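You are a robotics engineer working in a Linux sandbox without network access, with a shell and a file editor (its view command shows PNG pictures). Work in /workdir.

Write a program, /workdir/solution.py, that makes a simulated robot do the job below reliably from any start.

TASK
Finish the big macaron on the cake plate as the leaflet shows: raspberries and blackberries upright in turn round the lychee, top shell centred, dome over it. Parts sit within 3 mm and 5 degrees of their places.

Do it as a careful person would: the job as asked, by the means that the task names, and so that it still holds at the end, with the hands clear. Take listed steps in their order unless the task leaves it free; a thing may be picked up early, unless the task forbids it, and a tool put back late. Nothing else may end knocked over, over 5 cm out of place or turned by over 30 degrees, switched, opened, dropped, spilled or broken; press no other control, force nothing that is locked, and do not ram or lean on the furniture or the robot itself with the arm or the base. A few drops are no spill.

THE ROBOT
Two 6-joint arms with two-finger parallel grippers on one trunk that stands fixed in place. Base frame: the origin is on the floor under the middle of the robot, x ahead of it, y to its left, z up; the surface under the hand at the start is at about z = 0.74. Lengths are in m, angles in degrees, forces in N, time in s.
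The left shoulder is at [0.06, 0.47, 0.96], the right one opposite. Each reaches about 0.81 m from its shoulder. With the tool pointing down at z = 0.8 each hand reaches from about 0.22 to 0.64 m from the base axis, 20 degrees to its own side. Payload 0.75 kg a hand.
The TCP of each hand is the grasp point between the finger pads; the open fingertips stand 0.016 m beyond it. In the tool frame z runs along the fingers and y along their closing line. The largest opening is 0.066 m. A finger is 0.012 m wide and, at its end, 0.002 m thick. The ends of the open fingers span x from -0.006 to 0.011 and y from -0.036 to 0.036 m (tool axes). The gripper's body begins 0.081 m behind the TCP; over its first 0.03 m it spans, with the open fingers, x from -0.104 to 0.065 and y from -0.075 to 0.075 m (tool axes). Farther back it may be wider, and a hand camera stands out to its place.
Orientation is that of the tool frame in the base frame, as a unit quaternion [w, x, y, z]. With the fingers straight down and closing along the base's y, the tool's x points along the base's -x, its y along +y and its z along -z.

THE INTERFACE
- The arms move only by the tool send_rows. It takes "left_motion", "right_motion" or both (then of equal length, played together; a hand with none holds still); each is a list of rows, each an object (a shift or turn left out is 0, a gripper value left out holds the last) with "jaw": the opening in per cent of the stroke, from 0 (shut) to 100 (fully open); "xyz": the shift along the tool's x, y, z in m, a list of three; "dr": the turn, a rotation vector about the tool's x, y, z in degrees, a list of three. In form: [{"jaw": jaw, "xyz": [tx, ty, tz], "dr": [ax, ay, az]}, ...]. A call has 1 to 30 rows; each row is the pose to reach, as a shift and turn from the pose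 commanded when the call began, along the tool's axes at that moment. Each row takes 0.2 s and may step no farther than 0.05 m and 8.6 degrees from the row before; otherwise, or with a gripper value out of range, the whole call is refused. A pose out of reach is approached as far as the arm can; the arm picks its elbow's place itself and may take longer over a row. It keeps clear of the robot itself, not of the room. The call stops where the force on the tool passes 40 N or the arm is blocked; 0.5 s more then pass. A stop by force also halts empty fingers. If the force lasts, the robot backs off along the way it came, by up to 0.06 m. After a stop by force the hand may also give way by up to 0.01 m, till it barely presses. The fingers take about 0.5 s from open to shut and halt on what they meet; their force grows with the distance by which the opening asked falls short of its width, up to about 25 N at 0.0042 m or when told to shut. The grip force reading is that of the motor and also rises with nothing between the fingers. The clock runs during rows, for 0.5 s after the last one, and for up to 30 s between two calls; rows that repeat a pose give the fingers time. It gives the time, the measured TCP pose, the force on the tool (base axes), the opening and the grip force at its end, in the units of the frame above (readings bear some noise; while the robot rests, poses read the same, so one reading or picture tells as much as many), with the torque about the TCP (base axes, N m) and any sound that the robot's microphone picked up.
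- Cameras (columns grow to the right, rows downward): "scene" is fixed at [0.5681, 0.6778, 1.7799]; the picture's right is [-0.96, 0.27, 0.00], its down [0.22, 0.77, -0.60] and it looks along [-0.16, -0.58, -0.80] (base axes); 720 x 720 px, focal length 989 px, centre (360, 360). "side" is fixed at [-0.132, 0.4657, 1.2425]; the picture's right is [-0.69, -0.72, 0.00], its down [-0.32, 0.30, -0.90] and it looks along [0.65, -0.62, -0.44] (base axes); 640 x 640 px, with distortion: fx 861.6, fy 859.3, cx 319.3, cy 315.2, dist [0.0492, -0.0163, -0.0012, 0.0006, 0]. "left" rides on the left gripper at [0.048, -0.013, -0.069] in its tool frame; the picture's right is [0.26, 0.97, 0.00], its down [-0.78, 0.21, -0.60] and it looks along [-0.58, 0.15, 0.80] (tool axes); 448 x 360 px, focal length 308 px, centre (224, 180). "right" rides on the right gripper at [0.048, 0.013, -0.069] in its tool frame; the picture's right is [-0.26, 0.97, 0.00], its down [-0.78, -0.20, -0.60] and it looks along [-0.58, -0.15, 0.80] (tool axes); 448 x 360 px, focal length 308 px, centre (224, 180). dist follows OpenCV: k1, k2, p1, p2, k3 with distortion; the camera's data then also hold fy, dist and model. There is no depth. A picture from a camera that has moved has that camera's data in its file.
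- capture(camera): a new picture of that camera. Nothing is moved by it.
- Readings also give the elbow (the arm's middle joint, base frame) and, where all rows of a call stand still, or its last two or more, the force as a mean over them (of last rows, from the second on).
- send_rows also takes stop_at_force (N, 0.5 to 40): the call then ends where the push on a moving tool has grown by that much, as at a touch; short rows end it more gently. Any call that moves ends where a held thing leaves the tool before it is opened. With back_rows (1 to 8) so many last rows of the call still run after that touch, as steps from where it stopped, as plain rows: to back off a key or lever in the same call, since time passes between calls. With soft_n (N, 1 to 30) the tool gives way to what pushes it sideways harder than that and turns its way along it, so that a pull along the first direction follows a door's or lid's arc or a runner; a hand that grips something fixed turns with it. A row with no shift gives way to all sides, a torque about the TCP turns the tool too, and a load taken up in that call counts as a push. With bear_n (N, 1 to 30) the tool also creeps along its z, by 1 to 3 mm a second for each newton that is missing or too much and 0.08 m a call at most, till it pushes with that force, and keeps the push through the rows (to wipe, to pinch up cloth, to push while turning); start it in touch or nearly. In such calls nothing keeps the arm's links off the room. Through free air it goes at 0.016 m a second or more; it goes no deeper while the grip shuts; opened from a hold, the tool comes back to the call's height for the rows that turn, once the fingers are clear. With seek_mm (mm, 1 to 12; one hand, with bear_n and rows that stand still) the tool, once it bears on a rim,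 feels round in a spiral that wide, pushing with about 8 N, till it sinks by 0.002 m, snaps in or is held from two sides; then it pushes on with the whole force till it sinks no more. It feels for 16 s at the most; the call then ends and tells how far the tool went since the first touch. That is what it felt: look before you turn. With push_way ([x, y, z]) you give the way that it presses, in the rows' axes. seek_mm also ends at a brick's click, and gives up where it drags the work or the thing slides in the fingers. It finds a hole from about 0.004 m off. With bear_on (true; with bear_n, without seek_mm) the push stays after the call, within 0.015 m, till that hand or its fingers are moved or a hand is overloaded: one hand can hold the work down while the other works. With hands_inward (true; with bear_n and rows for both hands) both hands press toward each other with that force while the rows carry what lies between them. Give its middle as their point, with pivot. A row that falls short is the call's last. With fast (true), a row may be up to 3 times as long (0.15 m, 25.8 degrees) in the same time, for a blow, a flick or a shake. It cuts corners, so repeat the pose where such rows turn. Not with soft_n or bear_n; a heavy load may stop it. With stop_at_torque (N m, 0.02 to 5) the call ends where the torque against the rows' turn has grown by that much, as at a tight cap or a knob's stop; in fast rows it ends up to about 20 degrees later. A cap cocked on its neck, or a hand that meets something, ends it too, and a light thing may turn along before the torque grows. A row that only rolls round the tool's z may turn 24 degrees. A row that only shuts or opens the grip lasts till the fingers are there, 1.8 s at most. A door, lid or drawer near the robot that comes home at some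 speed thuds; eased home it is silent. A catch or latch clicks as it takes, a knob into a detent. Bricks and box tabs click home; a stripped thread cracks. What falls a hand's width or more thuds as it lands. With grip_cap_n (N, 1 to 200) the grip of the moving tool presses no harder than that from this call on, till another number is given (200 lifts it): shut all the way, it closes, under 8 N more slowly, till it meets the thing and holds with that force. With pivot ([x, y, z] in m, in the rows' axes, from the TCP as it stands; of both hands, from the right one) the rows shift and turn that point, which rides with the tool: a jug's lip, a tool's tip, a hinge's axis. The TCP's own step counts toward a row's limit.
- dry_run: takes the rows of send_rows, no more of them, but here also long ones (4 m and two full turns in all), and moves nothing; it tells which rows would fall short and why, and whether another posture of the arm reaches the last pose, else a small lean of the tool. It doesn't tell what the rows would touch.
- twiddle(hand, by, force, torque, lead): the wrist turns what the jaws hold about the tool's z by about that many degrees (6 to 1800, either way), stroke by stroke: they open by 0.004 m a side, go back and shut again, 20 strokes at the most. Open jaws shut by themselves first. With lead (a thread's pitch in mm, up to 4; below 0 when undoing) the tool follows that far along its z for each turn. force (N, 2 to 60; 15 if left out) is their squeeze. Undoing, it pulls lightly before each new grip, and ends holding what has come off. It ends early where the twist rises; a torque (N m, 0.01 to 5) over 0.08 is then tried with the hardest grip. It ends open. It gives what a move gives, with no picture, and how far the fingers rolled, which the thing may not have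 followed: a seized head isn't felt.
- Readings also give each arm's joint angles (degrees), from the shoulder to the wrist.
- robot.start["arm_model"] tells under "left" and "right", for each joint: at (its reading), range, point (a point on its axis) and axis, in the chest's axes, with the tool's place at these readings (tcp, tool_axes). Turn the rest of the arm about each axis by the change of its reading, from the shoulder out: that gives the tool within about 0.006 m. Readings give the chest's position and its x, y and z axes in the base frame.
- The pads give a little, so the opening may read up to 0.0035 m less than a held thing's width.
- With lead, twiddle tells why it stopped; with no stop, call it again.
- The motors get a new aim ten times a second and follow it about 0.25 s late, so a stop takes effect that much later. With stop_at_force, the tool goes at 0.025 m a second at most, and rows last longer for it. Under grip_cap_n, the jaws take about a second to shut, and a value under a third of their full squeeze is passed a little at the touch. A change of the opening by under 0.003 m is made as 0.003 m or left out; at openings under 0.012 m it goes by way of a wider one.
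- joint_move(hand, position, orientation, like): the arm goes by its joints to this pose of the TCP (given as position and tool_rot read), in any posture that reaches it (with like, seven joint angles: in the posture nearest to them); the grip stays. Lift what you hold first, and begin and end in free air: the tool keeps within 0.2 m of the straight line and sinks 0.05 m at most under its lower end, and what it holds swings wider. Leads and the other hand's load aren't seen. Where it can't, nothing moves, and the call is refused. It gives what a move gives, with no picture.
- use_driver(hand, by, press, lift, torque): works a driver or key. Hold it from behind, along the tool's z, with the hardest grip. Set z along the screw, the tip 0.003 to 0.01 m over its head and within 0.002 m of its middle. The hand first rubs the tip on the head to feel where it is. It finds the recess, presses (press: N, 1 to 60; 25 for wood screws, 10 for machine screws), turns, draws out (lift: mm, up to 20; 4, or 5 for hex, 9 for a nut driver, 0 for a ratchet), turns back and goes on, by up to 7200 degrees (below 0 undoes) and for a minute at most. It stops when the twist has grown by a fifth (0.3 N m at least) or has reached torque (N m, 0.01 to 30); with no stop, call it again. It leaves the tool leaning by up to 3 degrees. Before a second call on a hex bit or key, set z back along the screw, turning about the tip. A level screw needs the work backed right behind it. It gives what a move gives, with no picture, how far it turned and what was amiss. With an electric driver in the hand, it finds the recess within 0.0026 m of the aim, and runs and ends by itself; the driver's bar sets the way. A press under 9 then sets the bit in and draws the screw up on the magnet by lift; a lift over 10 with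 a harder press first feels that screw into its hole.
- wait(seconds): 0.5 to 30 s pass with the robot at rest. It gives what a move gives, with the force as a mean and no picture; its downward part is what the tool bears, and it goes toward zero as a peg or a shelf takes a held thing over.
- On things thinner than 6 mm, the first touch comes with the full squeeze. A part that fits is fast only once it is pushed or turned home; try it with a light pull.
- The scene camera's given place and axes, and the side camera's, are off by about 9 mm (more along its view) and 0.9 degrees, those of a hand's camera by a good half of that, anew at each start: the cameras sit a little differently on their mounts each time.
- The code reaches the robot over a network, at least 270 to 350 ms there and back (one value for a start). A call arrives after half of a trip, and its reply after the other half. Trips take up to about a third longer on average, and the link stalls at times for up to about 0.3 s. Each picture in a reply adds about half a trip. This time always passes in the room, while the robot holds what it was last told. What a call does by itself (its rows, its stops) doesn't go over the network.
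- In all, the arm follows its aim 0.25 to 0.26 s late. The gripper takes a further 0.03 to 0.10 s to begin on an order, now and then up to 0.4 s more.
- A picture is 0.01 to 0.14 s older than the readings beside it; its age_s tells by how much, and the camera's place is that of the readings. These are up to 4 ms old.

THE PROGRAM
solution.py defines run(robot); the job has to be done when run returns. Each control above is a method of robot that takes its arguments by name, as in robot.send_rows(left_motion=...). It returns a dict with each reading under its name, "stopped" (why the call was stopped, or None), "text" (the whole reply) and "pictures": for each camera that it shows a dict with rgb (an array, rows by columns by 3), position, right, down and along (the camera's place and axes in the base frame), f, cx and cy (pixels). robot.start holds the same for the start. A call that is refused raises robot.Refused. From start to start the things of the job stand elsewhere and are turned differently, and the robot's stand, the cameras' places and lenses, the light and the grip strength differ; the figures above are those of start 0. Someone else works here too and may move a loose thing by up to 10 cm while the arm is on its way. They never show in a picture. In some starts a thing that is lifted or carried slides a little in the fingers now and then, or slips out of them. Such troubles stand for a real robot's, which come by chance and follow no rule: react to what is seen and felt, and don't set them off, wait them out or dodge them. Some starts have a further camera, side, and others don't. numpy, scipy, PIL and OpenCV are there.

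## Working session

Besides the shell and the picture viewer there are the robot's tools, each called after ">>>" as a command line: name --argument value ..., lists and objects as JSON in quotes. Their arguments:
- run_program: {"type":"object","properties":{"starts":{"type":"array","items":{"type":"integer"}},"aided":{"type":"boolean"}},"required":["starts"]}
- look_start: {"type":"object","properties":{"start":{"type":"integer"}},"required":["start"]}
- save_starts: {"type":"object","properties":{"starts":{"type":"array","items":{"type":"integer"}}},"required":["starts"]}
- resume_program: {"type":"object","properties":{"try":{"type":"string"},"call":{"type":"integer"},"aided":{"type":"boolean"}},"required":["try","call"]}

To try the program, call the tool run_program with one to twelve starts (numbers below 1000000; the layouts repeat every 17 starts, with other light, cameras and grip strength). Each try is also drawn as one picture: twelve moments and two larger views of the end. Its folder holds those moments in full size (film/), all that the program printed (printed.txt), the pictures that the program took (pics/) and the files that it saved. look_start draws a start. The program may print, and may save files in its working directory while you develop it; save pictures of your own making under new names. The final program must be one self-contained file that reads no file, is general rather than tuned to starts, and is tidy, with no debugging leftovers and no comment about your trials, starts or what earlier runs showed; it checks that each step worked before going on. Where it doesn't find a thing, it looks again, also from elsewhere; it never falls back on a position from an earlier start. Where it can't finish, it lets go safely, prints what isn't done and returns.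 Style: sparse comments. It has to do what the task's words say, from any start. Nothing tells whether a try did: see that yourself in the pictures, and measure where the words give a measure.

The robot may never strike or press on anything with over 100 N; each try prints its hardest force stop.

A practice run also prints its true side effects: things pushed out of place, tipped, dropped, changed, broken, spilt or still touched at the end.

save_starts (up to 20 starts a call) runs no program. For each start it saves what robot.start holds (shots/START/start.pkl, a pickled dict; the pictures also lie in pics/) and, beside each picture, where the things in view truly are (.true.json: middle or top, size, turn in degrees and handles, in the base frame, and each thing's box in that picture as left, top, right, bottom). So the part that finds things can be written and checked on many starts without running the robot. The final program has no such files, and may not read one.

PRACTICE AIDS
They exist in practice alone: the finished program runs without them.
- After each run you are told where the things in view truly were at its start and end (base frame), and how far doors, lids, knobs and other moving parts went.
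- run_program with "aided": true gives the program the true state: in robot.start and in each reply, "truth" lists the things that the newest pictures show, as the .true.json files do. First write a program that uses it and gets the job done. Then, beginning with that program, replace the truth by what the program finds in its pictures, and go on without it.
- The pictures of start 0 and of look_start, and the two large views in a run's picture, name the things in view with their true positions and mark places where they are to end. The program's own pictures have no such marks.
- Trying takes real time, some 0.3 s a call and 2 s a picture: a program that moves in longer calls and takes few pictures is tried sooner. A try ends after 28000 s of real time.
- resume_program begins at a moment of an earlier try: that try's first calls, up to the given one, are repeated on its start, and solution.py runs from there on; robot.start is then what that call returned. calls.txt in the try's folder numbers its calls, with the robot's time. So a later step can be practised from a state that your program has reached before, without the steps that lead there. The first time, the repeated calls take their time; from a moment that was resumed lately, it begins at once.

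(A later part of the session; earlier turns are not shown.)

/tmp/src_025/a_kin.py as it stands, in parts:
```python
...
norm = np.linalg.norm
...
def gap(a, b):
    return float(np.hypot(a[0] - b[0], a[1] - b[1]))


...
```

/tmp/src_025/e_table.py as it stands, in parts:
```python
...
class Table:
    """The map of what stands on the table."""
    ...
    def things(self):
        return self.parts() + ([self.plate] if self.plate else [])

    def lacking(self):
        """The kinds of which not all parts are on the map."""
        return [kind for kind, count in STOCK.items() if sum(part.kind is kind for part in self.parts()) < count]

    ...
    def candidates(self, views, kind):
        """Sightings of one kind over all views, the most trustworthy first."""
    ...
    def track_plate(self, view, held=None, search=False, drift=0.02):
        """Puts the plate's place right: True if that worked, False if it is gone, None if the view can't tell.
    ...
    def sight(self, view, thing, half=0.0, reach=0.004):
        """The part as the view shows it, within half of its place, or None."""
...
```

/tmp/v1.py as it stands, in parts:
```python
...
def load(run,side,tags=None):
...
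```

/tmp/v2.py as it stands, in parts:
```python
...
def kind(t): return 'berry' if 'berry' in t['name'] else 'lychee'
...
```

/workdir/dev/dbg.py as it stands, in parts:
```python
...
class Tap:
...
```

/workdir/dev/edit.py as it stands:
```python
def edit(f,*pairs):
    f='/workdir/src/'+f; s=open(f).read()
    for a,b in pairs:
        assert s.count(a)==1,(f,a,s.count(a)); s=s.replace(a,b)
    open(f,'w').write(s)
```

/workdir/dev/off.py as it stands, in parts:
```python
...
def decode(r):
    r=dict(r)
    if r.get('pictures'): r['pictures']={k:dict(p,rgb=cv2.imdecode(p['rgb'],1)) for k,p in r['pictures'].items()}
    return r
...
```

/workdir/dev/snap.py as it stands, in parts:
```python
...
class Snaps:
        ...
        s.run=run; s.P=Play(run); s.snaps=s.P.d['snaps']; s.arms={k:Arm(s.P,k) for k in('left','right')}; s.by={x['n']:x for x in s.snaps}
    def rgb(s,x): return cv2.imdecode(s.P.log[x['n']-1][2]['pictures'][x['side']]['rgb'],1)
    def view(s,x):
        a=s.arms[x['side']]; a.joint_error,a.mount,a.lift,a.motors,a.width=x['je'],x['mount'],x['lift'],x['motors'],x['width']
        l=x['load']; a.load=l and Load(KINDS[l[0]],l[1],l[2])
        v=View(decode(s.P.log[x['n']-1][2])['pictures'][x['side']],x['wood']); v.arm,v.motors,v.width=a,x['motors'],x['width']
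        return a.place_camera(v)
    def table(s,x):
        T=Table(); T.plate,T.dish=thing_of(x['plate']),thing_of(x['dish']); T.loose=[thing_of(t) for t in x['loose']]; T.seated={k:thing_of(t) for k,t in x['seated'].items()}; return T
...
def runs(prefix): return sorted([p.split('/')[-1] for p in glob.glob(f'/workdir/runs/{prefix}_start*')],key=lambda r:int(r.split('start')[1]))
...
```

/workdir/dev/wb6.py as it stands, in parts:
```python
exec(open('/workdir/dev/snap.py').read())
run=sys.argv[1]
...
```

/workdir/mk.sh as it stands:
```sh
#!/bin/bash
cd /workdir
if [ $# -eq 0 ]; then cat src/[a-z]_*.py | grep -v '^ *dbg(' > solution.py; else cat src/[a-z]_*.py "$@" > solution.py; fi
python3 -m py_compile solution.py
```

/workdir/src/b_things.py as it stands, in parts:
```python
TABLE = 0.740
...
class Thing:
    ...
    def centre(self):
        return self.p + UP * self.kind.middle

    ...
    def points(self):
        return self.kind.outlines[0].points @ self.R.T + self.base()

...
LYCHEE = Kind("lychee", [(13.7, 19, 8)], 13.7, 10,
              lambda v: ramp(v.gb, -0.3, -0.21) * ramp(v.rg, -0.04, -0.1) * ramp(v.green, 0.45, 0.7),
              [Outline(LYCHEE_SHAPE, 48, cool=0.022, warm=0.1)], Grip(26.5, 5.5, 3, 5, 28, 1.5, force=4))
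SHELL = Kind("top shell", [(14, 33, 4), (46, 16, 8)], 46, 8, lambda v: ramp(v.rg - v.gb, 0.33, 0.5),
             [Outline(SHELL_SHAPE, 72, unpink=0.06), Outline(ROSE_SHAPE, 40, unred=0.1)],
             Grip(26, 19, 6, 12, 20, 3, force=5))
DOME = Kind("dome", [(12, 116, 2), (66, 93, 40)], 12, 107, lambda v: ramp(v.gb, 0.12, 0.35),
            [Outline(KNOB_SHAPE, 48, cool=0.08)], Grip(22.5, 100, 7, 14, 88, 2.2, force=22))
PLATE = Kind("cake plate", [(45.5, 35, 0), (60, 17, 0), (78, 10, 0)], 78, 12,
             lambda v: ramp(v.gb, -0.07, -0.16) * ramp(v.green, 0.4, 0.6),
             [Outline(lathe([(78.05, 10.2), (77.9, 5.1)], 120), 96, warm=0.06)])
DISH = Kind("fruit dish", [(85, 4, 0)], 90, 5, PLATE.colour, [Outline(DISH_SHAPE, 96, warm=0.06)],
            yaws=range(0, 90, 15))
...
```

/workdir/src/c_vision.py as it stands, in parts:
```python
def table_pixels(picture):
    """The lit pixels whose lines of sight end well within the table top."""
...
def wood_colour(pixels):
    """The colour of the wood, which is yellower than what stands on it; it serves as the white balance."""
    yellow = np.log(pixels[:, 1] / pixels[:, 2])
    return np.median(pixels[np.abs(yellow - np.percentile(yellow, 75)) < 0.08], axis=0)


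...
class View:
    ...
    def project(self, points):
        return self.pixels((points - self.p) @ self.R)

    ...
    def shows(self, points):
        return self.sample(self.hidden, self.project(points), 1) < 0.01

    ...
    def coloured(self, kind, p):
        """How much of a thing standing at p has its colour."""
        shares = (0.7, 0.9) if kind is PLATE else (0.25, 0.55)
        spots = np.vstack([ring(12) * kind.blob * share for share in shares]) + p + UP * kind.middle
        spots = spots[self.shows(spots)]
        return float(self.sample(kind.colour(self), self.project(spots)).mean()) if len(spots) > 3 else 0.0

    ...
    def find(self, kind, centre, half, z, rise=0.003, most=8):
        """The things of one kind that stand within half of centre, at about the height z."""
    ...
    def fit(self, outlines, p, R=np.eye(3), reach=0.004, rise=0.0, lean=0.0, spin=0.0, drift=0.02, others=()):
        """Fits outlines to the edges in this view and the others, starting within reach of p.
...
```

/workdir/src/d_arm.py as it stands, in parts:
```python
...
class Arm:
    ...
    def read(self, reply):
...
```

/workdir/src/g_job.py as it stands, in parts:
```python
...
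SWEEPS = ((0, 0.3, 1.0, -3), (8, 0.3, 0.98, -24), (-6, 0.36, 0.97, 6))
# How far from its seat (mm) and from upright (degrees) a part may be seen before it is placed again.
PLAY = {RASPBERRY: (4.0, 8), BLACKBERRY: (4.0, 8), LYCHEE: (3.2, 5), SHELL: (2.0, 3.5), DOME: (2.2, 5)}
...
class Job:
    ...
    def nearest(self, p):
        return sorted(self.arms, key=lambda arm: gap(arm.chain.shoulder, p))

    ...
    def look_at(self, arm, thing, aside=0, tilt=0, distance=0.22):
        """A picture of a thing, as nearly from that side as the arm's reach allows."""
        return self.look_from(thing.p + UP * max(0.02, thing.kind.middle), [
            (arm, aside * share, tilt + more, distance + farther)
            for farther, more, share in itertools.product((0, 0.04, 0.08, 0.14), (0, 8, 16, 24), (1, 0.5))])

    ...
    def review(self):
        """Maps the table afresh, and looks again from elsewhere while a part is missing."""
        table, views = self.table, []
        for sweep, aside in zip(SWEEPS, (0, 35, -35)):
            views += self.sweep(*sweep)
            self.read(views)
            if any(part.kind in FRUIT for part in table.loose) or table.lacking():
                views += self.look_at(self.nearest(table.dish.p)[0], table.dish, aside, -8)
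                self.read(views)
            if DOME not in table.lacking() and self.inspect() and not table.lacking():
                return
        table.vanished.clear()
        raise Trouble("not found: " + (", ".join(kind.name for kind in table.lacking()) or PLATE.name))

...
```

View /tmp/a.png

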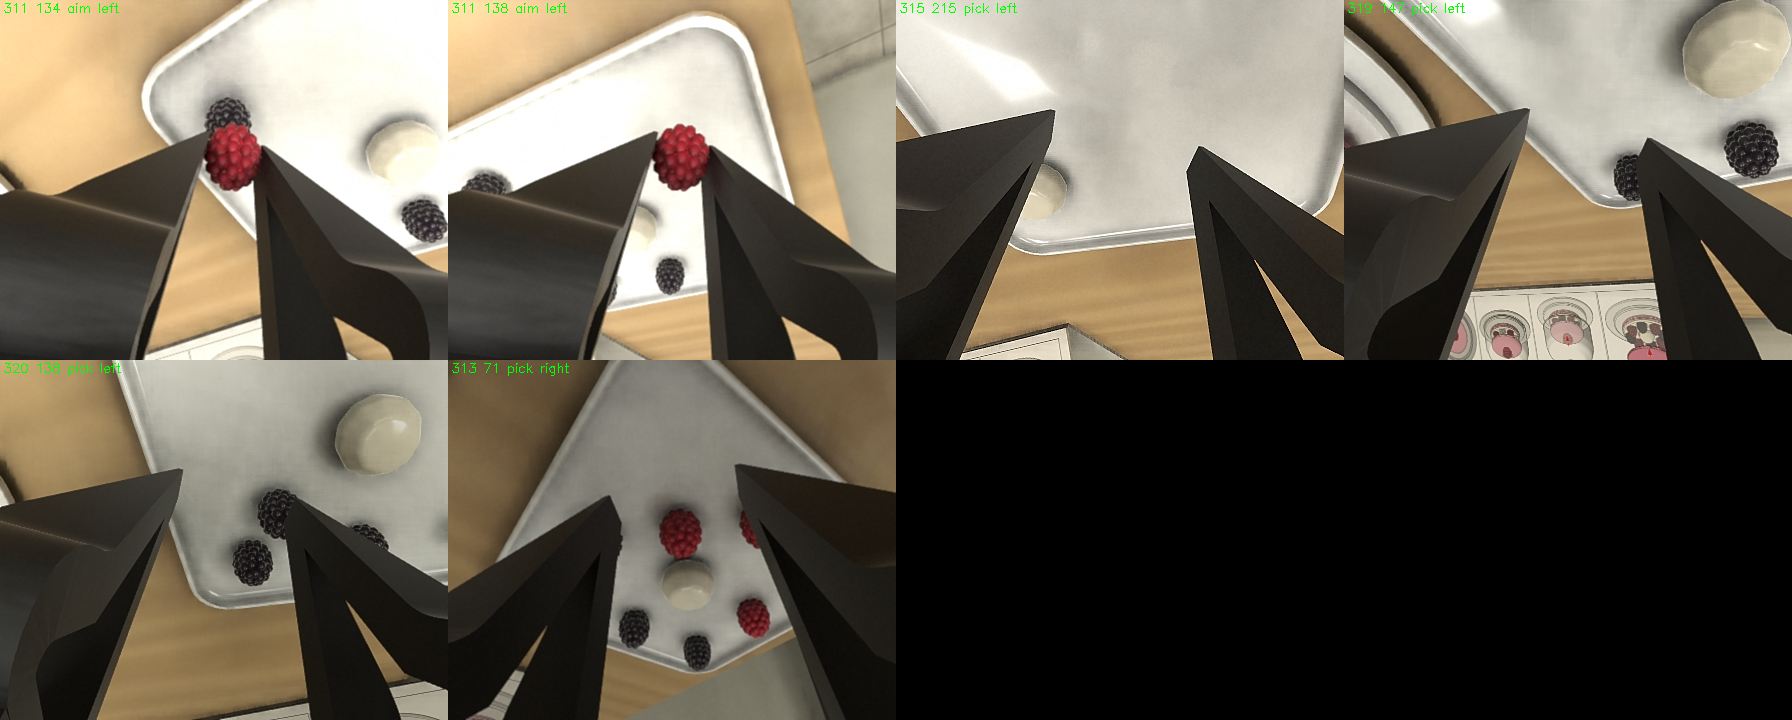

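```bash
cd /workdir; cat > dev/bright.py <<'E'
exec(open('/workdir/dev/snap.py').read())
from multiprocessing import Pool
def dbg(*a): pass
def one(run):
    cv2.setNumThreads(1)
    S=Snaps(run); W={}
    for side in ('left','right'):
        W[side]=wood_colour(np.vstack([table_pixels(decode(S.P.log[x['n']-1][2])['pictures'][side]) for x in S.snaps if x['side']==side and x['tag']=='sweep' and x['n']<20]))
    first=[x for x in S.snaps if x['tag']=='pick'][0]
    sw=[x for x in S.snaps if x['tag']=='sweep' and 30<x['n']<first['n']][:7]
    xs=[x for x in S.snaps if sw[0]['n']<=x['n']<=sw[-1]['n']+3]
    T=S.table(first); ly=[t for t in T.loose if t.kind is LYCHEE][0]; out=[]
    for x in xs:
        v=S.view(dict(x,wood=W[x['side']]))
        if not v.shows(ly.points()).mean()>0.6: continue
        m=[m for m in v.find(LYCHEE,ly.p,0.05,TABLE+0.002,0.005,14) if gap(m.p,ly.p)<0.02]
        uv=v.project(ly.centre()).astype(int)
        out.append((x['side'][0],x['n'],round(m[0].support,2) if m else 0,round(v.coloured(LYCHEE,m[0].p if m else ly.p),2),S.rgb(x)[uv[1],uv[0]].tolist()))
    return run,{k:w.round().tolist() for k,w in W.items()},out
rows=Pool(4).map(one,sum((runs(p) for p in sys.argv[1:]),[]))
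rows.sort(key=lambda r:sum(o[2]>0 for o in r[2]))
for r in rows[:8]: print(r)
A=np.array([w for r in rows for w in r[1].values()]); print(np.percentile(A[:,0],[0,5,50,95,100]))
rows.sort(key=lambda r:-max(w[0] for w in r[1].values()))
print()
for r in rows[:5]: print(r)
E
time python3 dev/bright.py 019 023 024 025 026 027 | sed 's/np.float64//g'
```

```text
('027_start316', {'left': [213.0, 168.0, 116.0], 'right': [207.0, 163.0, 113.0]}, [('l', 51, 0, 0.19, [253, 251, 245]), ('l', 53, 0, 0.21, [252, 248, 233]), ('r', 56, (0.69), 0.63, [237, 224, 200]), ('l', 65, (0.88), 0.83, [255, 245, 221])])
('024_start217', {'left': [216.0, 174.0, 120.0], 'right': [201.0, 160.0, 110.0]}, [('l', 51, 0, 0.3, [255, 254, 234]), ('l', 53, 0, 0.36, [254, 250, 228]), ('r', 58, (0.77), 0.71, [216, 199, 171]), ('r', 60, (0.77), 0.79, [223, 207, 175]), ('l', 67, (0.98), 0.68, [247, 242, 220])])
('025_start221', {'left': [166.0, 140.0, 99.0], 'right': [169.0, 139.0, 98.0]}, [('l', 51, (0.96), 0.79, [245, 241, 218]), ('r', 56, (1.0), 0.97, [184, 175, 148]), ('l', 65, (0.96), 0.94, [217, 208, 186])])
('026_start221', {'left': [166.0, 140.0, 99.0], 'right': [168.0, 139.0, 98.0]}, [('l', 51, (0.92), 0.79, [244, 238, 216]), ('r', 56, (0.96), 0.98, [193, 182, 156]), ('l', 65, (0.96), 0.95, [215, 209, 188])])
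('026_start306', {'left': [145.0, 120.0, 85.0], 'right': [147.0, 120.0, 86.0]}, [('l', 51, (0.98), 0.86, [201, 194, 174]), ('r', 56, (1.0), 1.0, [187, 175, 153]), ('l', 65, (0.94), 0.95, [203, 193, 172])])
('026_start307', {'left': [194.0, 165.0, 120.0], 'right': [192.0, 163.0, 119.0]}, [('l', 53, 0, 0.38, [255, 255, 250]), ('r', 58, (1.0), 0.98, [212, 204, 179]), ('r', 60, (1.0), 0.97, [219, 210, 185]), ('l', 67, (1.0), 0.98, [250, 246, 222])])
('027_start311', {'left': [215.0, 181.0, 133.0], 'right': [210.0, 175.0, 127.0]}, [('l', 51, (0.69), 0.42, [251, 254, 248]), ('l', 53, 0, 0.33, [255, 255, 250]), ('r', 56, (0.67), 0.77, [235, 227, 209]), ('r', 58, 0, 0.5, [253, 255, 235]), ('l', 65, (0.98), 0.88, [255, 255, 245])])
('019_start118', {'left': [192.0, 162.0, 120.0], 'right': [177.0, 150.0, 110.0]}, [('l', 51, (1.0), 0.68, [239, 234, 227]), ('l', 53, (0.66), 0.4, [255, 255, 254]), ('r', 56, (1.0), 0.91, [207, 199, 179]), ('l', 65, (1.0), 0.96, [244, 238, 220])])
[142.   148.15 175.   208.7  218.  ]

('026_start303', {'left': [175.0, 152.0, 117.0], 'right': [218.0, 177.0, 132.0]}, [('l', 51, (1.0), 0.78, [231, 236, 237]), ('l', 53, (1.0), 0.78, [233, 232, 233]), ('l', 55, (0.98), 0.86, [231, 235, 227]), ('r', 58, (0.69), 0.85, [252, 240, 217]), ('l', 67, (0.94), 0.96, [242, 245, 237])])
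('024_start217', {'left': [216.0, 174.0, 120.0], 'right': [201.0, 160.0, 110.0]}, [('l', 51, 0, 0.3, [255, 254, 234]), ('l', 53, 0, 0.36, [254, 250, 228]), ('r', 58, (0.77), 0.71, [216, 199, 171]), ('r', 60, (0.77), 0.79, [223, 207, 175]), ('l', 67, (0.98), 0.68, [247, 242, 220])])
('026_start309', {'left': [216.0, 175.0, 121.0], 'right': [184.0, 154.0, 110.0]}, [('l', 50, (1.0), 0.74, [255, 248, 222]), ('l', 52, (0.98), 0.73, [255, 243, 216]), ('r', 55, (0.73), 0.72, [234, 225, 199]), ('r', 57, (1.0), 0.82, [222, 211, 186]), ('l', 64, (0.98), 0.93, [255, 247, 215])])
('027_start311', {'left': [215.0, 181.0, 133.0], 'right': [210.0, 175.0, 127.0]}, [('l', 51, (0.69), 0.42, [251, 254, 248]), ('l', 53, 0, 0.33, [255, 255, 250]), ('r', 56, (0.67), 0.77, [235, 227, 209]), ('r', 58, 0, 0.5, [253, 255, 235]), ('l', 65, (0.98), 0.88, [255, 255, 245])])
('027_start316', {'left': [213.0, 168.0, 116.0], 'right': [207.0, 163.0, 113.0]}, [('l', 51, 0, 0.19, [253, 251, 245]), ('l', 53, 0, 0.21, [252, 248, 233]), ('r', 56, (0.69), 0.63, [237, 224, 200]), ('l', 65, (0.88), 0.83, [255, 245, 221])])
real	0m6.170s
user	0m10.001s
sys	0m1.711s
```

```bash
cd /workdir; cat > dev/bright2.py <<'E'
exec(open('/workdir/dev/snap.py').read())
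from multiprocessing import Pool
def dbg(*a): pass
_decode=decode
def one(a):
    global decode
    run,gain=a
    def decode(r):
        r=_decode(r)
        for p in r['pictures'].values(): p['rgb']=np.uint8(np.clip(p['rgb']*gain,0,255))
        return r
    cv2.setNumThreads(1)
    S=Snaps(run); W={}
    for side in ('left','right'):
        W[side]=wood_colour(np.vstack([table_pixels(decode(S.P.log[x['n']-1][2])['pictures'][side]) for x in S.snaps if x['side']==side and x['tag']=='sweep' and x['n']<20]))
    first=[x for x in S.snaps if x['tag']=='pick'][0]
    sw=[x for x in S.snaps if x['tag']=='sweep' and 30<x['n']<first['n']][:7]
    xs=[x for x in S.snaps if sw[0]['n']<=x['n']<=sw[-1]['n']+3]
    T=Table(); V=[S.view(dict(x,wood=W[x['side']])) for x in xs]; T.read(V); ref=S.table(first)
    d=[min([gap(t.p,u.p) for u in T.things() if u.kind is t.kind]+[1]) for t in ref.things()]
    n={k.name[:4]:len(T.candidates(V,k)) for k in (LYCHEE,PLATE,DISH,SHELL,DOME)}
    bad=[]
    for x in S.snaps:
        if x['n']<first['n']-3: continue
        U=S.table(x); v=S.view(dict(x,wood=W[x['side']]))
        if x['tag'] in('pick','grasp') and U.loose:
            t=min(U.loose,key=lambda t:gap(t.p,x['tool'][0]))
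            if not U.sight(v,t,0.015*(x['tag']=='pick')): bad.append((x['n'],x['tag'],t.kind.name))
        if x['tag']=='look_from' and gap(v.p,U.plate.p)<0.15:
            if not U.track_plate(v,search=True): bad.append((x['n'],'plate'))
            elif 8 in U.seated and 9 not in U.seated and not U.sight(v,U.seated[8],0.008): bad.append((x['n'],'seated lychee'))
    return run,gain,round(max(d)*1e3,1),[k.name for k in T.lacking()],n,T.leaflet is not None,bad
G=eval(sys.argv[1])
for r in Pool(4).map(one,[(r,g) for r in sys.argv[2:] for g in G]): print(r)
E
time python3 dev/bright2.py "(1,1.1,1.2)" 027_start316 024_start217 027_start311 026_start309 026_start307 019_start118| sed 's/np.float64//g'
```

```text
('027_start316', 1, 1.2, [], {'lych': 4, 'cake': 5, 'frui': 5, 'top ': 5, 'dome': 2}, True, [])
('027_start316', 1.1, 1.2, [], {'lych': 3, 'cake': 5, 'frui': 5, 'top ': 5, 'dome': 2}, True, [])
('027_start316', 1.2, 1.3, [], {'lych': 3, 'cake': 5, 'frui': 5, 'top ': 4, 'dome': 2}, True, [])
('024_start217', 1, 1.1, [], {'lych': 11, 'cake': 4, 'frui': 6, 'top ': 5, 'dome': 1}, True, [])
('024_start217', 1.1, 1.1, [], {'lych': 7, 'cake': 4, 'frui': 6, 'top ': 5, 'dome': 2}, True, [])
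('024_start217', 1.2, 2.5, [], {'lych': 4, 'cake': 4, 'frui': 6, 'top ': 5, 'dome': 1}, True, [])
('027_start311', 1, 0.7, [], {'lych': 9, 'cake': 4, 'frui': 5, 'top ': 3, 'dome': 2}, True, [])
('027_start311', 1.1, 1000.0, ['lychee'], {'lych': 5, 'cake': 4, 'frui': 5, 'top ': 3, 'dome': 2}, True, [])
('027_start311', 1.2, 1000.0, ['lychee'], {'lych': 0, 'cake': 4, 'frui': 5, 'top ': 3, 'dome': 2}, True, [])
('026_start309', 1, 1.8, [], {'lych': 16, 'cake': 3, 'frui': 6, 'top ': 6, 'dome': 2}, True, [])
('026_start309', 1.1, 1.9, [], {'lych': 16, 'cake': 3, 'frui': 6, 'top ': 6, 'dome': 2}, True, [])
('026_start309', 1.2, 3.5, [], {'lych': 5, 'cake': 3, 'frui': 6, 'top ': 6, 'dome': 2}, True, [])
('026_start307', 1, 0.9, [], {'lych': 13, 'cake': 5, 'frui': 7, 'top ': 2, 'dome': 1}, True, [])
('026_start307', 1.1, 0.9, [], {'lych': 7, 'cake': 5, 'frui': 7, 'top ': 2, 'dome': 1}, True, [])
('026_start307', 1.2, 0.9, [], {'lych': 4, 'cake': 5, 'frui': 7, 'top ': 2, 'dome': 1}, True, [])
('019_start118', 1, 1.2, [], {'lych': 12, 'cake': 6, 'frui': 6, 'top ': 2, 'dome': 2}, True, [])
('019_start118', 1.1, 1.1, [], {'lych': 12, 'cake': 6, 'frui': 6, 'top ': 2, 'dome': 2}, True, [])
('019_start118', 1.2, 1.1, [], {'lych': 6, 'cake': 6, 'frui': 6, 'top ': 2, 'dome': 2}, True, [])
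real	7m0.495s
user	13m35.663s
sys	0m3.669s
```

```bash
cd /workdir; cat > /tmp/t.py <<'E'
exec(open('/workdir/dev/snap.py').read())
_decode=decode
for gain in (1,1.1,1.2):
    def decode(r):
        r=_decode(r)
        for p in r['pictures'].values(): p['rgb']=np.uint8(np.clip(p['rgb']*gain,0,255))
        return r
    S=Snaps('027_start311'); W={}
    for side in ('left','right'):
        W[side]=wood_colour(np.vstack([table_pixels(decode(S.P.log[x['n']-1][2])['pictures'][side]) for x in S.snaps if x['side']==side and x['tag']=='sweep' and x['n']<20]))
    first=[x for x in S.snaps if x['tag']=='pick'][0]; ly=[t for t in S.table(first).loose if t.kind is LYCHEE][0]
    out=[]
    for x in S.snaps:
        if not 22<x['n']<300: continue
        v=S.view(dict(x,wood=W[x['side']])); d=norm(v.p-ly.p)
        if v.shows(ly.points()).mean()<0.7 or not 0.13<d<0.27: continue
        m=v.fit(LYCHEE.outlines,ly.p,np.eye(3),0.005,0.005)
        f=[m for m in v.find(LYCHEE,ly.p,0.05,TABLE+0.002,0.005,14) if gap(m.p,ly.p)<0.02]
        out.append((round(d,2),x['side'][0],round(m.support,2),round(v.coloured(LYCHEE,m.p),2),len(f)))
    print(gain,sorted(out))
E
python3 /tmp/t.py | sed 's/np.float64//g; s/(\([0-9.]*\))/\1/g'
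```

```text
1 [(0.14, 'l', 0.57, 0.18, 0), (0.14, 'r', 0.78, 0.99, 1), (0.15, 'l', 0.98, 0.92, 1), (0.15, 'r', 0.58, 0.69, 1), (0.15, 'r', 0.89, 1.0, 1), (0.16, 'l', 0.62, 0.57, 0), (0.16, 'l', 0.77, 0.85, 1), (0.16, 'l', 0.92, 0.98, 1), (0.16, 'l', 0.96, 0.9, 1), (0.16, 'r', 0.76, 1.0, 1), (0.16, 'r', 0.87, 0.99, 1), (0.16, 'r', 0.92, 1.0, 1), (0.16, 'r', 0.92, 1.0, 1), (0.16, 'r', 0.92, 1.0, 1), (0.16, 'r', 0.94, 0.99, 1), (0.16, 'r', 0.96, 1.0, 1), (0.16, 'r', 0.98, 1.0, 1), (0.16, 'r', 0.98, 1.0, 1), (0.16, 'r', 1.0, 1.0, 1), (0.17, 'l', 0.66, 0.76, 1), (0.17, 'l', 0.83, 0.92, 1), (0.17, 'r', 0.88, 0.99, 1), (0.18, 'l', 0.62, 0.58, 1), (0.18, 'r', 0.88, 0.98, 1), (0.18, 'r', 0.9, 0.99, 1), (0.18, 'r', 0.9, 0.99, 1), (0.21, 'l', 0.88, 0.47, 1), (0.23, 'l', 0.71, 0.72, 1), (0.23, 'l', 0.98, 0.88, 1), (0.23, 'l', 1.0, 1.0, 1), (0.23, 'r', 0.96, 0.98, 1), (0.24, 'l', 0.98, 0.61, 1), (0.27, 'l', 0.94, 0.73, 1)]
1.1 [(0.14, 'l', 0.5, 0.09, 0), (0.14, 'r', 0.69, 0.96, 1), (0.15, 'l', 0.69, 0.68, 1), (0.15, 'r', 0.57, 0.77, 1), (0.15, 'r', 0.73, 0.99, 1), (0.16, 'l', 0.44, 0.55, 0), (0.16, 'l', 0.56, 0.42, 0), (0.16, 'l', 0.65, 0.59, 0), (0.16, 'l', 0.71, 0.83, 1), (0.16, 'r', 0.65, 0.96, 1), (0.16, 'r', 0.79, 0.98, 1), (0.16, 'r', 0.81, 1.0, 1), (0.16, 'r', 0.83, 1.0, 1), (0.16, 'r', 0.84, 1.0, 1), (0.16, 'r', 0.85, 0.99, 1), (0.16, 'r', 0.92, 1.0, 1), (0.16, 'r', 0.92, 1.0, 1), (0.16, 'r', 0.92, 1.0, 1), (0.16, 'r', 0.94, 0.99, 1), (0.17, 'l', 0.63, 0.46, 0), (0.17, 'l', 0.63, 0.64, 0), (0.17, 'r', 0.73, 0.86, 1), (0.18, 'l', 0.56, 0.28, 0), (0.18, 'r', 0.75, 0.86, 1), (0.18, 'r', 0.9, 0.99, 1), (0.18, 'r', 0.92, 0.97, 1), (0.21, 'l', 0.38, 0.65, 0), (0.23, 'l', 0.1, 0.53, 0), (0.23, 'l', 0.98, 0.36, 0), (0.23, 'l', 0.98, 0.87, 1), (0.23, 'r', 0.12, 0.88, 1), (0.24, 'l',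 0.69, 0.21, 0), (0.27, 'l', 0.67, 0.26, 0)]
1.2 [(0.14, 'l', 0.47, 0.16, 0), (0.14, 'r', 0.56, 0.87, 1), (0.15, 'l', 0.6, 0.48, 0), (0.15, 'r', 0.44, 0.67, 0), (0.15, 'r', 0.59, 0.95, 1), (0.16, 'l', 0.4, 0.16, 0), (0.16, 'l', 0.52, 0.34, 0), (0.16, 'l', 0.54, 0.24, 0), (0.16, 'l', 0.56, 0.45, 0), (0.16, 'r', 0.58, 0.92, 1), (0.16, 'r', 0.63, 0.96, 1), (0.16, 'r', 0.65, 0.97, 1), (0.16, 'r', 0.67, 0.88, 1), (0.16, 'r', 0.69, 0.9, 1), (0.16, 'r', 0.73, 0.95, 1), (0.16, 'r', 0.77, 0.95, 1), (0.16, 'r', 0.81, 0.97, 1), (0.16, 'r', 0.85, 1.0, 1), (0.16, 'r', 0.95, 0.99, 1), (0.17, 'l', 0.43, 0.54, 0), (0.17, 'l', 0.58, 0.39, 0), (0.17, 'r', 0.54, 0.62, 0), (0.18, 'l', 0.38, 0.35, 0), (0.18, 'r', 0.62, 0.64, 1), (0.18, 'r', 0.73, 0.83, 1), (0.18, 'r', 0.77, 0.83, 1), (0.21, 'l', 0.5, 0.12, 0), (0.23, 'l', 0.33, 0.29, 0), (0.23, 'l', 0.77, 0.1, 0), (0.23, 'l', 0.96, 0.48, 0), (0.23, 'r', 0.12, 0.8, 0), (0.24, 'l', 0.44, 0.5, 0), (0.27, 'l', 0.58, 0.15, 0)]
```

```bash
cd /workdir; python3 - <<'E'
exec(open('dev/edit.py').read())
edit('g_job.py',('''        for sweep, aside in zip(SWEEPS, (0, 35, -35)):
''','''        for sweep, (hands, aside, distance) in zip(SWEEPS, DISH_LOOKS):
'''),('''                views += self.look_at(self.nearest(table.dish.p)[0], table.dish, aside, -8)
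''','''                for arm in self.nearest(table.dish.p)[:hands]:
                    views += self.look_at(arm, table.dish, aside, -8, distance)
'''),('''# How far from its seat (mm)''','''# The look at the dish after each sweep: with how many hands, from which side and how far.
DISH_LOOKS = ((1, 0, 0.22), (2, 35, 0.18), (2, -35, 0.15))
# How far from its seat (mm)'''))
E
cat > dev/x7.py <<'E'
# exaggerates exposure and colour cast
_getattr = Tap.__getattr__
def GAIN(side, rgb):
    if not hasattr(TAP, 'gains'):
        TAP.gains = {}
    if side not in TAP.gains:
        m = np.median(TAP.start['pictures']['left']['rgb'][..., 0]); seed = int(TAP.start['pictures']['left']['rgb'][:40].sum())
        w = wood_colour(table_pixels(TAP.first[side])); g = 1.12 if w[0] > 180 else 0.8
        c = np.log(w[0] / w[2]) - 0.5; c = 0.07 * np.sign(c)
        TAP.gains[side] = g * np.exp([c, 0, -c]); print(side, w.round(), TAP.gains[side].round(2))
    return np.uint8(np.clip(rgb * TAP.gains[side], 0, 255))
class Bright:
    def __init__(s, r): s.r = r; s.start = r.start; s.Refused = r.Refused
    def __getattr__(s, name): return getattr(s.r, name)
    def capture(s, camera):
        r = s.r.capture(camera=camera); p = r['pictures'][camera]
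        if not hasattr(TAP, 'first'): TAP.first = {}
        TAP.first.setdefault(camera, dict(p))
        p['rgb'] = GAIN(camera, p['rgb']); return r
_run2 = run
def run(robot): _run2(Bright(robot))
E
./mk.sh dev/dbg.py dev/x7.py; python3 -c "import ast;ast.parse(open('solution.py').read())"
```

```text
(no output)
```

>>> run_program --starts '[311,316,217,224,306,142]'

```text
start 311: the program ran to its end; ended at 7 s after 4 calls; force stops 0; side effects: none; picture: runs/028_start311/film.png
truly, at the start (base frame, m): cake plate middle [0.352, -0.167, 0.757], turned 155.0 degrees; raspberry middle [0.425, 0.128, 0.754], turned -94.0 degrees; blackberry middle [0.469, 0.022, 0.754], turned -44.0 degrees; raspberry middle [0.421, 0.077, 0.754], turned 6.0 degrees; blackberry middle [0.526, 0.121, 0.754], turned 56.0 degrees; raspberry middle [0.418, 0.026, 0.754], turned 106.0 degrees; blackberry middle [0.523, 0.07, 0.754], turned 156.0 degrees; raspberry middle [0.476, 0.124, 0.754], turned -154.0 degrees; blackberry middle [0.52, 0.019, 0.754], turned -104.0 degrees; peeled lychee middle [0.472, 0.073, 0.753], turned -94.0 degrees; rose topped shell middle [0.341, -0.407, 0.76], turned -100.0 degrees; cake dome middle [0.498, -0.374, 0.798], turned -82.0 degrees; fruit dish middle [0.472, 0.073, 0.745], turned -94.0 degrees; shell saucer middle [0.314, -0.384, 0.742], turned -82.0 degrees; leaflet middle [0.696, -0.252, 0.873], turned -87.0 degrees
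truly, at the end (base frame, m): cake plate middle [0.352, -0.167, 0.757], turned 155.0 degrees; raspberry middle [0.425, 0.128, 0.754], turned -94.0 degrees; blackberry middle [0.469, 0.022, 0.754], turned -44.0 degrees; raspberry middle [0.421, 0.077, 0.754], turned 6.0 degrees; blackberry middle [0.526, 0.121, 0.754], turned 56.0 degrees; raspberry middle [0.418, 0.026, 0.754], turned 106.0 degrees; blackberry middle [0.523, 0.07, 0.754], turned 156.0 degrees; raspberry middle [0.476, 0.124, 0.754], turned -154.0 degrees; blackberry middle [0.52, 0.019, 0.754], turned -104.0 degrees; peeled lychee middle [0.472, 0.073, 0.753], turned -94.0 degrees; rose topped shell middle [0.341, -0.407, 0.76], turned -100.0 degrees; cake dome middle [0.498, -0.374, 0.798], turned -82.0 degrees; shell saucer middle [0.314, -0.384, 0.742], turned -82.0 degrees; green macaron box middle [0.325, -0.705, 0.762], turned -2.0 degrees; fruit dish middle [0.472, 0.073, 0.745], turned -94.0 degrees; address label middle [0.505, -0.75, 0.815], turned -90.0 degrees
525, in prepare
    views = self.sweep(*SWEEPS[0])
  File "solution.py", line 1442, in sweep
    views.append(arm.look(balance=True))
                 ~~~~~~~~^^^^^^^^^^^^^^
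  File "solution.py", line 1919, in look
    v = _look(self, **k); T = JOB.table; f = sys._getframe(1)
  File "solution.py", line 814, in look
    picture = self.robot.capture(camera=self.side)["pictures"][self.side]
              ~~~~~~~~~~~~~~~~~~^^^^^^^^^^^^^^^^^^
  File "solution.py", line 1880, in call
    try: r = f(**kw)
             ~^^^^^^
  File "solution.py", line 1957, in capture
    TAP.first.setdefault(camera, dict(p))
    ^^^^^^^^^^^^^^^^^^^^
AttributeError: 'function' object has no attribute 'setdefault'


calls 3 pics 0 time 6.7

start 316: the program ran to its end; ended at 7 s after 4 calls; force stops 0; side effects: none; picture: runs/028_start316/film.png
truly, at the start (base frame, m): cake plate middle [0.412, -0.122, 0.757], turned 10.0 degrees; raspberry middle [0.336, 0.154, 0.754], turned -93.0 degrees; blackberry middle [0.382, 0.05, 0.754], turned -43.0 degrees; raspberry middle [0.334, 0.103, 0.754], turned 7.0 degrees; blackberry middle [0.438, 0.149, 0.754], turned 57.0 degrees; raspberry middle [0.331, 0.052, 0.754], turned 107.0 degrees; blackberry middle [0.436, 0.098, 0.754], turned 157.0 degrees; raspberry middle [0.387, 0.152, 0.754], turned -153.0 degrees; blackberry middle [0.433, 0.047, 0.754], turned -103.0 degrees; peeled lychee middle [0.385, 0.101, 0.753], turned -93.0 degrees; rose topped shell middle [0.347, -0.348, 0.76], turned 71.0 degrees; cake dome middle [0.541, -0.34, 0.798], turned 98.0 degrees; fruit dish middle [0.385, 0.101, 0.745], turned -93.0 degrees; shell saucer middle [0.37, -0.308, 0.742], turned -115.0 degrees
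truly, at the end (base frame, m): cake plate middle [0.412, -0.122, 0.757], turned 10.0 degrees; raspberry middle [0.336, 0.154, 0.754], turned -93.0 degrees; blackberry middle [0.382, 0.05, 0.754], turned -43.0 degrees; raspberry middle [0.334, 0.103, 0.754], turned 7.0 degrees; blackberry middle [0.438, 0.149, 0.754], turned 57.0 degrees; raspberry middle [0.331, 0.052, 0.754], turned 107.0 degrees; blackberry middle [0.436, 0.098, 0.754], turned 157.0 degrees; raspberry middle [0.387, 0.152, 0.754], turned -153.0 degrees; blackberry middle [0.433, 0.047, 0.754], turned -103.0 degrees; peeled lychee middle [0.385, 0.101, 0.753], turned -93.0 degrees; rose topped shell middle [0.347, -0.348, 0.76], turned 71.0 degrees; cake dome middle [0.541, -0.34, 0.798], turned 98.0 degrees; shell saucer middle [0.37, -0.308, 0.742], turned -115.0 degrees; green macaron box middle [0.375, -0.655, 0.762], turned -2.0 degrees; fruit dish middle [0.385, 0.101, 0.745], turned -93.0 degrees; pink macaron box middle [0.375, -0.738, 0.762], turned 1.0 degrees
525, in prepare
    views = self.sweep(*SWEEPS[0])
  File "solution.py", line 1442, in sweep
    views.append(arm.look(balance=True))
                 ~~~~~~~~^^^^^^^^^^^^^^
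  File "solution.py", line 1919, in look
    v = _look(self, **k); T = JOB.table; f = sys._getframe(1)
  File "solution.py", line 814, in look
    picture = self.robot.capture(camera=self.side)["pictures"][self.side]
              ~~~~~~~~~~~~~~~~~~^^^^^^^^^^^^^^^^^^
  File "solution.py", line 1880, in call
    try: r = f(**kw)
             ~^^^^^^
  File "solution.py", line 1957, in capture
    TAP.first.setdefault(camera, dict(p))
    ^^^^^^^^^^^^^^^^^^^^
AttributeError: 'function' object has no attribute 'setdefault'


calls 3 pics 0 time 6.7

start 217: the program ran to its end; ended at 7 s after 4 calls; force stops 0; side effects: none; picture: runs/028_start217/film.png
truly, at the start (base frame, m): cake plate middle [0.45, -0.06, 0.757], turned -90.0 degrees; raspberry middle [0.444, 0.177, 0.754], turned -86.0 degrees; blackberry middle [0.501, 0.078, 0.754], turned -36.0 degrees; raspberry middle [0.447, 0.126, 0.754], turned 14.0 degrees; blackberry middle [0.546, 0.183, 0.754], turned 64.0 degrees; raspberry middle [0.45, 0.075, 0.754], turned 114.0 degrees; blackberry middle [0.549, 0.132, 0.754], turned 164.0 degrees; raspberry middle [0.495, 0.18, 0.754], turned -146.0 degrees; blackberry middle [0.552, 0.082, 0.754], turned -96.0 degrees; peeled lychee middle [0.498, 0.129, 0.753], turned -86.0 degrees; rose topped shell middle [0.405, -0.254, 0.76], turned -107.0 degrees; cake dome middle [0.638, -0.278, 0.798], turned -157.0 degrees; shell saucer middle [0.376, -0.248, 0.742], turned -93.0 degrees; fruit dish middle [0.498, 0.129, 0.745], turned -86.0 degrees
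truly, at the end (base frame, m): cake plate middle [0.45, -0.06, 0.757], turned -90.0 degrees; raspberry middle [0.444, 0.177, 0.754], turned -86.0 degrees; blackberry middle [0.501, 0.078, 0.754], turned -36.0 degrees; raspberry middle [0.447, 0.126, 0.754], turned 14.0 degrees; blackberry middle [0.546, 0.183, 0.754], turned 64.0 degrees; raspberry middle [0.45, 0.075, 0.754], turned 114.0 degrees; blackberry middle [0.549, 0.132, 0.754], turned 164.0 degrees; raspberry middle [0.495, 0.18, 0.754], turned -146.0 degrees; blackberry middle [0.552, 0.082, 0.754], turned -96.0 degrees; peeled lychee middle [0.498, 0.129, 0.753], turned -86.0 degrees; rose topped shell middle [0.405, -0.254, 0.76], turned -107.0 degrees; cake dome middle [0.638, -0.278, 0.798], turned -157.0 degrees; green macaron box middle [0.425, -0.605, 0.762], turned -2.0 degrees; shell saucer middle [0.376, -0.248, 0.742], turned -93.0 degrees; pink macaron box middle [0.425, -0.688, 0.762], turned 1.0 degrees; fruit dish middle [0.498, 0.129, 0.745], turned -86.0 degrees
525, in prepare
    views = self.sweep(*SWEEPS[0])
  File "solution.py", line 1442, in sweep
    views.append(arm.look(balance=True))
                 ~~~~~~~~^^^^^^^^^^^^^^
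  File "solution.py", line 1919, in look
    v = _look(self, **k); T = JOB.table; f = sys._getframe(1)
  File "solution.py", line 814, in look
    picture = self.robot.capture(camera=self.side)["pictures"][self.side]
              ~~~~~~~~~~~~~~~~~~^^^^^^^^^^^^^^^^^^
  File "solution.py", line 1880, in call
    try: r = f(**kw)
             ~^^^^^^
  File "solution.py", line 1957, in capture
    TAP.first.setdefault(camera, dict(p))
    ^^^^^^^^^^^^^^^^^^^^
AttributeError: 'function' object has no attribute 'setdefault'


calls 3 pics 0 time 6.7

start 224: the program ran to its end; ended at 7 s after 4 calls; force stops 0; side effects: none; picture: runs/028_start224/film.png
truly, at the start (base frame, m): cake plate middle [0.246, -0.101, 0.757], turned 180.0 degrees; raspberry middle [0.385, 0.117, 0.754], turned -91.0 degrees; blackberry middle [0.434, 0.014, 0.754], turned -41.0 degrees; raspberry middle [0.384, 0.066, 0.754], turned 9.0 degrees; blackberry middle [0.487, 0.115, 0.754], turned 59.0 degrees; raspberry middle [0.383, 0.015, 0.754], turned 109.0 degrees; blackberry middle [0.486, 0.064, 0.754], turned 159.0 degrees; raspberry middle [0.436, 0.116, 0.754], turned -151.0 degrees; blackberry middle [0.485, 0.013, 0.754], turned -101.0 degrees; peeled lychee middle [0.435, 0.065, 0.753], turned -91.0 degrees; rose topped shell middle [0.436, -0.195, 0.757], turned 150.0 degrees; cake dome middle [0.404, -0.417, 0.798], turned -118.0 degrees; shell saucer middle [0.27, -0.295, 0.742], turned -90.0 degrees; leaflet middle [0.647, -0.176, 0.873], turned -89.0 degrees; fruit dish middle [0.435, 0.065, 0.745], turned -91.0 degrees
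truly, at the end (base frame, m): cake plate middle [0.246, -0.101, 0.757], turned 180.0 degrees; raspberry middle [0.385, 0.117, 0.754], turned -91.0 degrees; blackberry middle [0.434, 0.014, 0.754], turned -41.0 degrees; raspberry middle [0.384, 0.066, 0.754], turned 9.0 degrees; blackberry middle [0.487, 0.115, 0.754], turned 59.0 degrees; raspberry middle [0.383, 0.015, 0.754], turned 109.0 degrees; blackberry middle [0.486, 0.064, 0.754], turned 159.0 degrees; raspberry middle [0.436, 0.116, 0.754], turned -151.0 degrees; blackberry middle [0.485, 0.013, 0.754], turned -101.0 degrees; peeled lychee middle [0.435, 0.065, 0.753], turned -91.0 degrees; rose topped shell middle [0.436, -0.195, 0.757], turned 150.0 degrees; cake dome middle [0.404, -0.417, 0.798], turned -118.0 degrees; shell saucer middle [0.27, -0.295, 0.742], turned -90.0 degrees; green macaron box middle [0.275, -0.655, 0.762], turned -2.0 degrees; address label middle [0.455, -0.7, 0.815], turned -90.0 degrees; label feeder middle [0.481, -0.7, 0.777], turned -90.0 degrees
525, in prepare
    views = self.sweep(*SWEEPS[0])
  File "solution.py", line 1442, in sweep
    views.append(arm.look(balance=True))
                 ~~~~~~~~^^^^^^^^^^^^^^
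  File "solution.py", line 1919, in look
    v = _look(self, **k); T = JOB.table; f = sys._getframe(1)
  File "solution.py", line 814, in look
    picture = self.robot.capture(camera=self.side)["pictures"][self.side]
              ~~~~~~~~~~~~~~~~~~^^^^^^^^^^^^^^^^^^
  File "solution.py", line 1880, in call
    try: r = f(**kw)
             ~^^^^^^
  File "solution.py", line 1957, in capture
    TAP.first.setdefault(camera, dict(p))
    ^^^^^^^^^^^^^^^^^^^^
AttributeError: 'function' object has no attribute 'setdefault'


calls 3 pics 0 time 6.5

start 306: the program ran to its end; ended at 7 s after 4 calls; force stops 0; side effects: none; picture: runs/028_start306/film.png
truly, at the start (base frame, m): cake plate middle [0.491, -0.088, 0.757], turned -110.0 degrees; raspberry middle [0.369, 0.203, 0.754], turned -97.0 degrees; blackberry middle [0.407, 0.096, 0.754], turned -47.0 degrees; raspberry middle [0.363, 0.153, 0.754], turned 3.0 degrees; blackberry middle [0.47, 0.19, 0.754], turned 53.0 degrees; raspberry middle [0.356, 0.102, 0.754], turned 103.0 degrees; blackberry middle [0.464, 0.14, 0.754], turned 153.0 degrees; raspberry middle [0.42, 0.197, 0.754], turned -157.0 degrees; blackberry middle [0.457, 0.089, 0.754], turned -107.0 degrees; peeled lychee middle [0.413, 0.146, 0.753], turned -97.0 degrees; rose topped shell middle [0.315, -0.266, 0.76], turned 172.0 degrees; cake dome middle [0.506, -0.333, 0.798], turned 84.0 degrees; shell saucer middle [0.301, -0.237, 0.742], turned -91.0 degrees; fruit dish middle [0.413, 0.146, 0.745], turned -97.0 degrees; leaflet middle [0.724, -0.082, 0.873], turned -93.0 degrees
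truly, at the end (base frame, m): cake plate middle [0.491, -0.088, 0.757], turned -110.0 degrees; raspberry middle [0.369, 0.203, 0.754], turned -97.0 degrees; blackberry middle [0.407, 0.096, 0.754], turned -47.0 degrees; raspberry middle [0.363, 0.153, 0.754], turned 3.0 degrees; blackberry middle [0.47, 0.19, 0.754], turned 53.0 degrees; raspberry middle [0.356, 0.102, 0.754], turned 103.0 degrees; blackberry middle [0.464, 0.14, 0.754], turned 153.0 degrees; raspberry middle [0.42, 0.197, 0.754], turned -157.0 degrees; blackberry middle [0.457, 0.089, 0.754], turned -107.0 degrees; peeled lychee middle [0.413, 0.146, 0.753], turned -97.0 degrees; rose topped shell middle [0.315, -0.266, 0.76], turned 172.0 degrees; cake dome middle [0.506, -0.333, 0.798], turned 84.0 degrees; green macaron box middle [0.325, -0.605, 0.762], turned -2.0 degrees; fruit dish middle [0.413, 0.146, 0.745], turned -97.0 degrees; address label middle [0.505, -0.65, 0.815], turned -90.0 degrees; shell saucer middle [0.301, -0.237, 0.742], turned -91.0 degrees
525, in prepare
    views = self.sweep(*SWEEPS[0])
  File "solution.py", line 1442, in sweep
    views.append(arm.look(balance=True))
                 ~~~~~~~~^^^^^^^^^^^^^^
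  File "solution.py", line 1919, in look
    v = _look(self, **k); T = JOB.table; f = sys._getframe(1)
  File "solution.py", line 814, in look
    picture = self.robot.capture(camera=self.side)["pictures"][self.side]
              ~~~~~~~~~~~~~~~~~~^^^^^^^^^^^^^^^^^^
  File "solution.py", line 1880, in call
    try: r = f(**kw)
             ~^^^^^^
  File "solution.py", line 1957, in capture
    TAP.first.setdefault(camera, dict(p))
    ^^^^^^^^^^^^^^^^^^^^
AttributeError: 'function' object has no attribute 'setdefault'


calls 3 pics 0 time 6.3

start 142: the program ran to its end; ended at 7 s after 4 calls; force stops 0; side effects: none; picture: runs/028_start142/film.png
truly, at the start (base frame, m): cake plate middle [0.554, -0.094, 0.757], turned 127.0 degrees; raspberry middle [0.468, 0.219, 0.754], turned -94.0 degrees; blackberry middle [0.512, 0.114, 0.754], turned -44.0 degrees; raspberry middle [0.465, 0.168, 0.754], turned 6.0 degrees; blackberry middle [0.57, 0.212, 0.754], turned 56.0 degrees; raspberry middle [0.461, 0.117, 0.754], turned 106.0 degrees; blackberry middle [0.566, 0.161, 0.754], turned 156.0 degrees; raspberry middle [0.519, 0.215, 0.754], turned -154.0 degrees; blackberry middle [0.563, 0.11, 0.754], turned -104.0 degrees; peeled lychee middle [0.515, 0.164, 0.753], turned -94.0 degrees; rose topped shell middle [0.332, -0.272, 0.76], turned 152.0 degrees; cake dome middle [0.587, -0.368, 0.798], turned 69.0 degrees; shell saucer middle [0.339, -0.204, 0.742], turned -86.0 degrees; fruit dish middle [0.515, 0.164, 0.745], turned -94.0 degrees
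truly, at the end (base frame, m): cake plate middle [0.554, -0.094, 0.757], turned 127.0 degrees; raspberry middle [0.468, 0.219, 0.754], turned -94.0 degrees; blackberry middle [0.512, 0.114, 0.754], turned -44.0 degrees; raspberry middle [0.465, 0.168, 0.754], turned 6.0 degrees; blackberry middle [0.57, 0.212, 0.754], turned 56.0 degrees; raspberry middle [0.461, 0.117, 0.754], turned 106.0 degrees; blackberry middle [0.566, 0.161, 0.754], turned 156.0 degrees; raspberry middle [0.519, 0.215, 0.754], turned -154.0 degrees; blackberry middle [0.563, 0.11, 0.754], turned -104.0 degrees; peeled lychee middle [0.515, 0.164, 0.753], turned -94.0 degrees; rose topped shell middle [0.332, -0.272, 0.76], turned 152.0 degrees; cake dome middle [0.587, -0.368, 0.798], turned 69.0 degrees; green macaron box middle [0.375, -0.605, 0.762], turned -2.0 degrees; pink macaron box middle [0.375, -0.688, 0.762], turned 1.0 degrees; shell saucer middle [0.339, -0.204, 0.742], turned -86.0 degrees; address label middle [0.555, -0.65, 0.815], turned -90.0 degrees
525, in prepare
    views = self.sweep(*SWEEPS[0])
  File "solution.py", line 1442, in sweep
    views.append(arm.look(balance=True))
                 ~~~~~~~~^^^^^^^^^^^^^^
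  File "solution.py", line 1919, in look
    v = _look(self, **k); T = JOB.table; f = sys._getframe(1)
  File "solution.py", line 814, in look
    picture = self.robot.capture(camera=self.side)["pictures"][self.side]
              ~~~~~~~~~~~~~~~~~~^^^^^^^^^^^^^^^^^^
  File "solution.py", line 1880, in call
    try: r = f(**kw)
             ~^^^^^^
  File "solution.py", line 1957, in capture
    TAP.first.setdefault(camera, dict(p))
    ^^^^^^^^^^^^^^^^^^^^
AttributeError: 'function' object has no attribute 'setdefault'


calls 3 pics 0 time 6.7
```

```bash
cd /workdir; cat > dev/x7.py <<'E'
# exaggerates exposure and colour cast
GAINS = {}
class Bright:
    def __init__(s, r): s.r = r; s.start = r.start; s.Refused = r.Refused
    def __getattr__(s, name): return getattr(s.r, name)
    def capture(s, camera):
        r = s.r.capture(camera=camera); p = r['pictures'][camera]
        if camera not in GAINS:
            w = wood_colour(table_pixels(p)); c = 0.07 * np.sign(np.log(w[0] / w[2]) - 0.5)
            GAINS[camera] = (1.12 if w[0] > 180 else 0.8) * np.exp([c, 0, -c]); print(camera, w.round(), GAINS[camera].round(2))
        p['rgb'] = np.uint8(np.clip(p['rgb'] * GAINS[camera], 0, 255)); return r
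_run2 = run
def run(robot):
    GAINS.clear(); _run2(Bright(robot))
E
./mk.sh dev/dbg.py dev/x7.py; python3 - <<'E'
import pickle,cv2,numpy as np
src=open('/workdir/solution.py').read(); G={}; exec(src,G)
d=pickle.load(open('/workdir/runs/027_start311/log.pkl','rb'))
class R:
    start=d['start']; Refused=Exception
    def capture(s,camera):
        r=dict(d['log'][3][2]); r['pictures']={k:dict(p,rgb=cv2.imdecode(p['rgb'],1)) for k,p in r['pictures'].items()}; return r
print(G['Tap'](G['Bright'](R())).capture(camera='left')['pictures']['left']['rgb'].shape)
E
```

```text
left [251. 212. 154.] [1.04 1.12 1.2 ]
(360, 448, 3)
```

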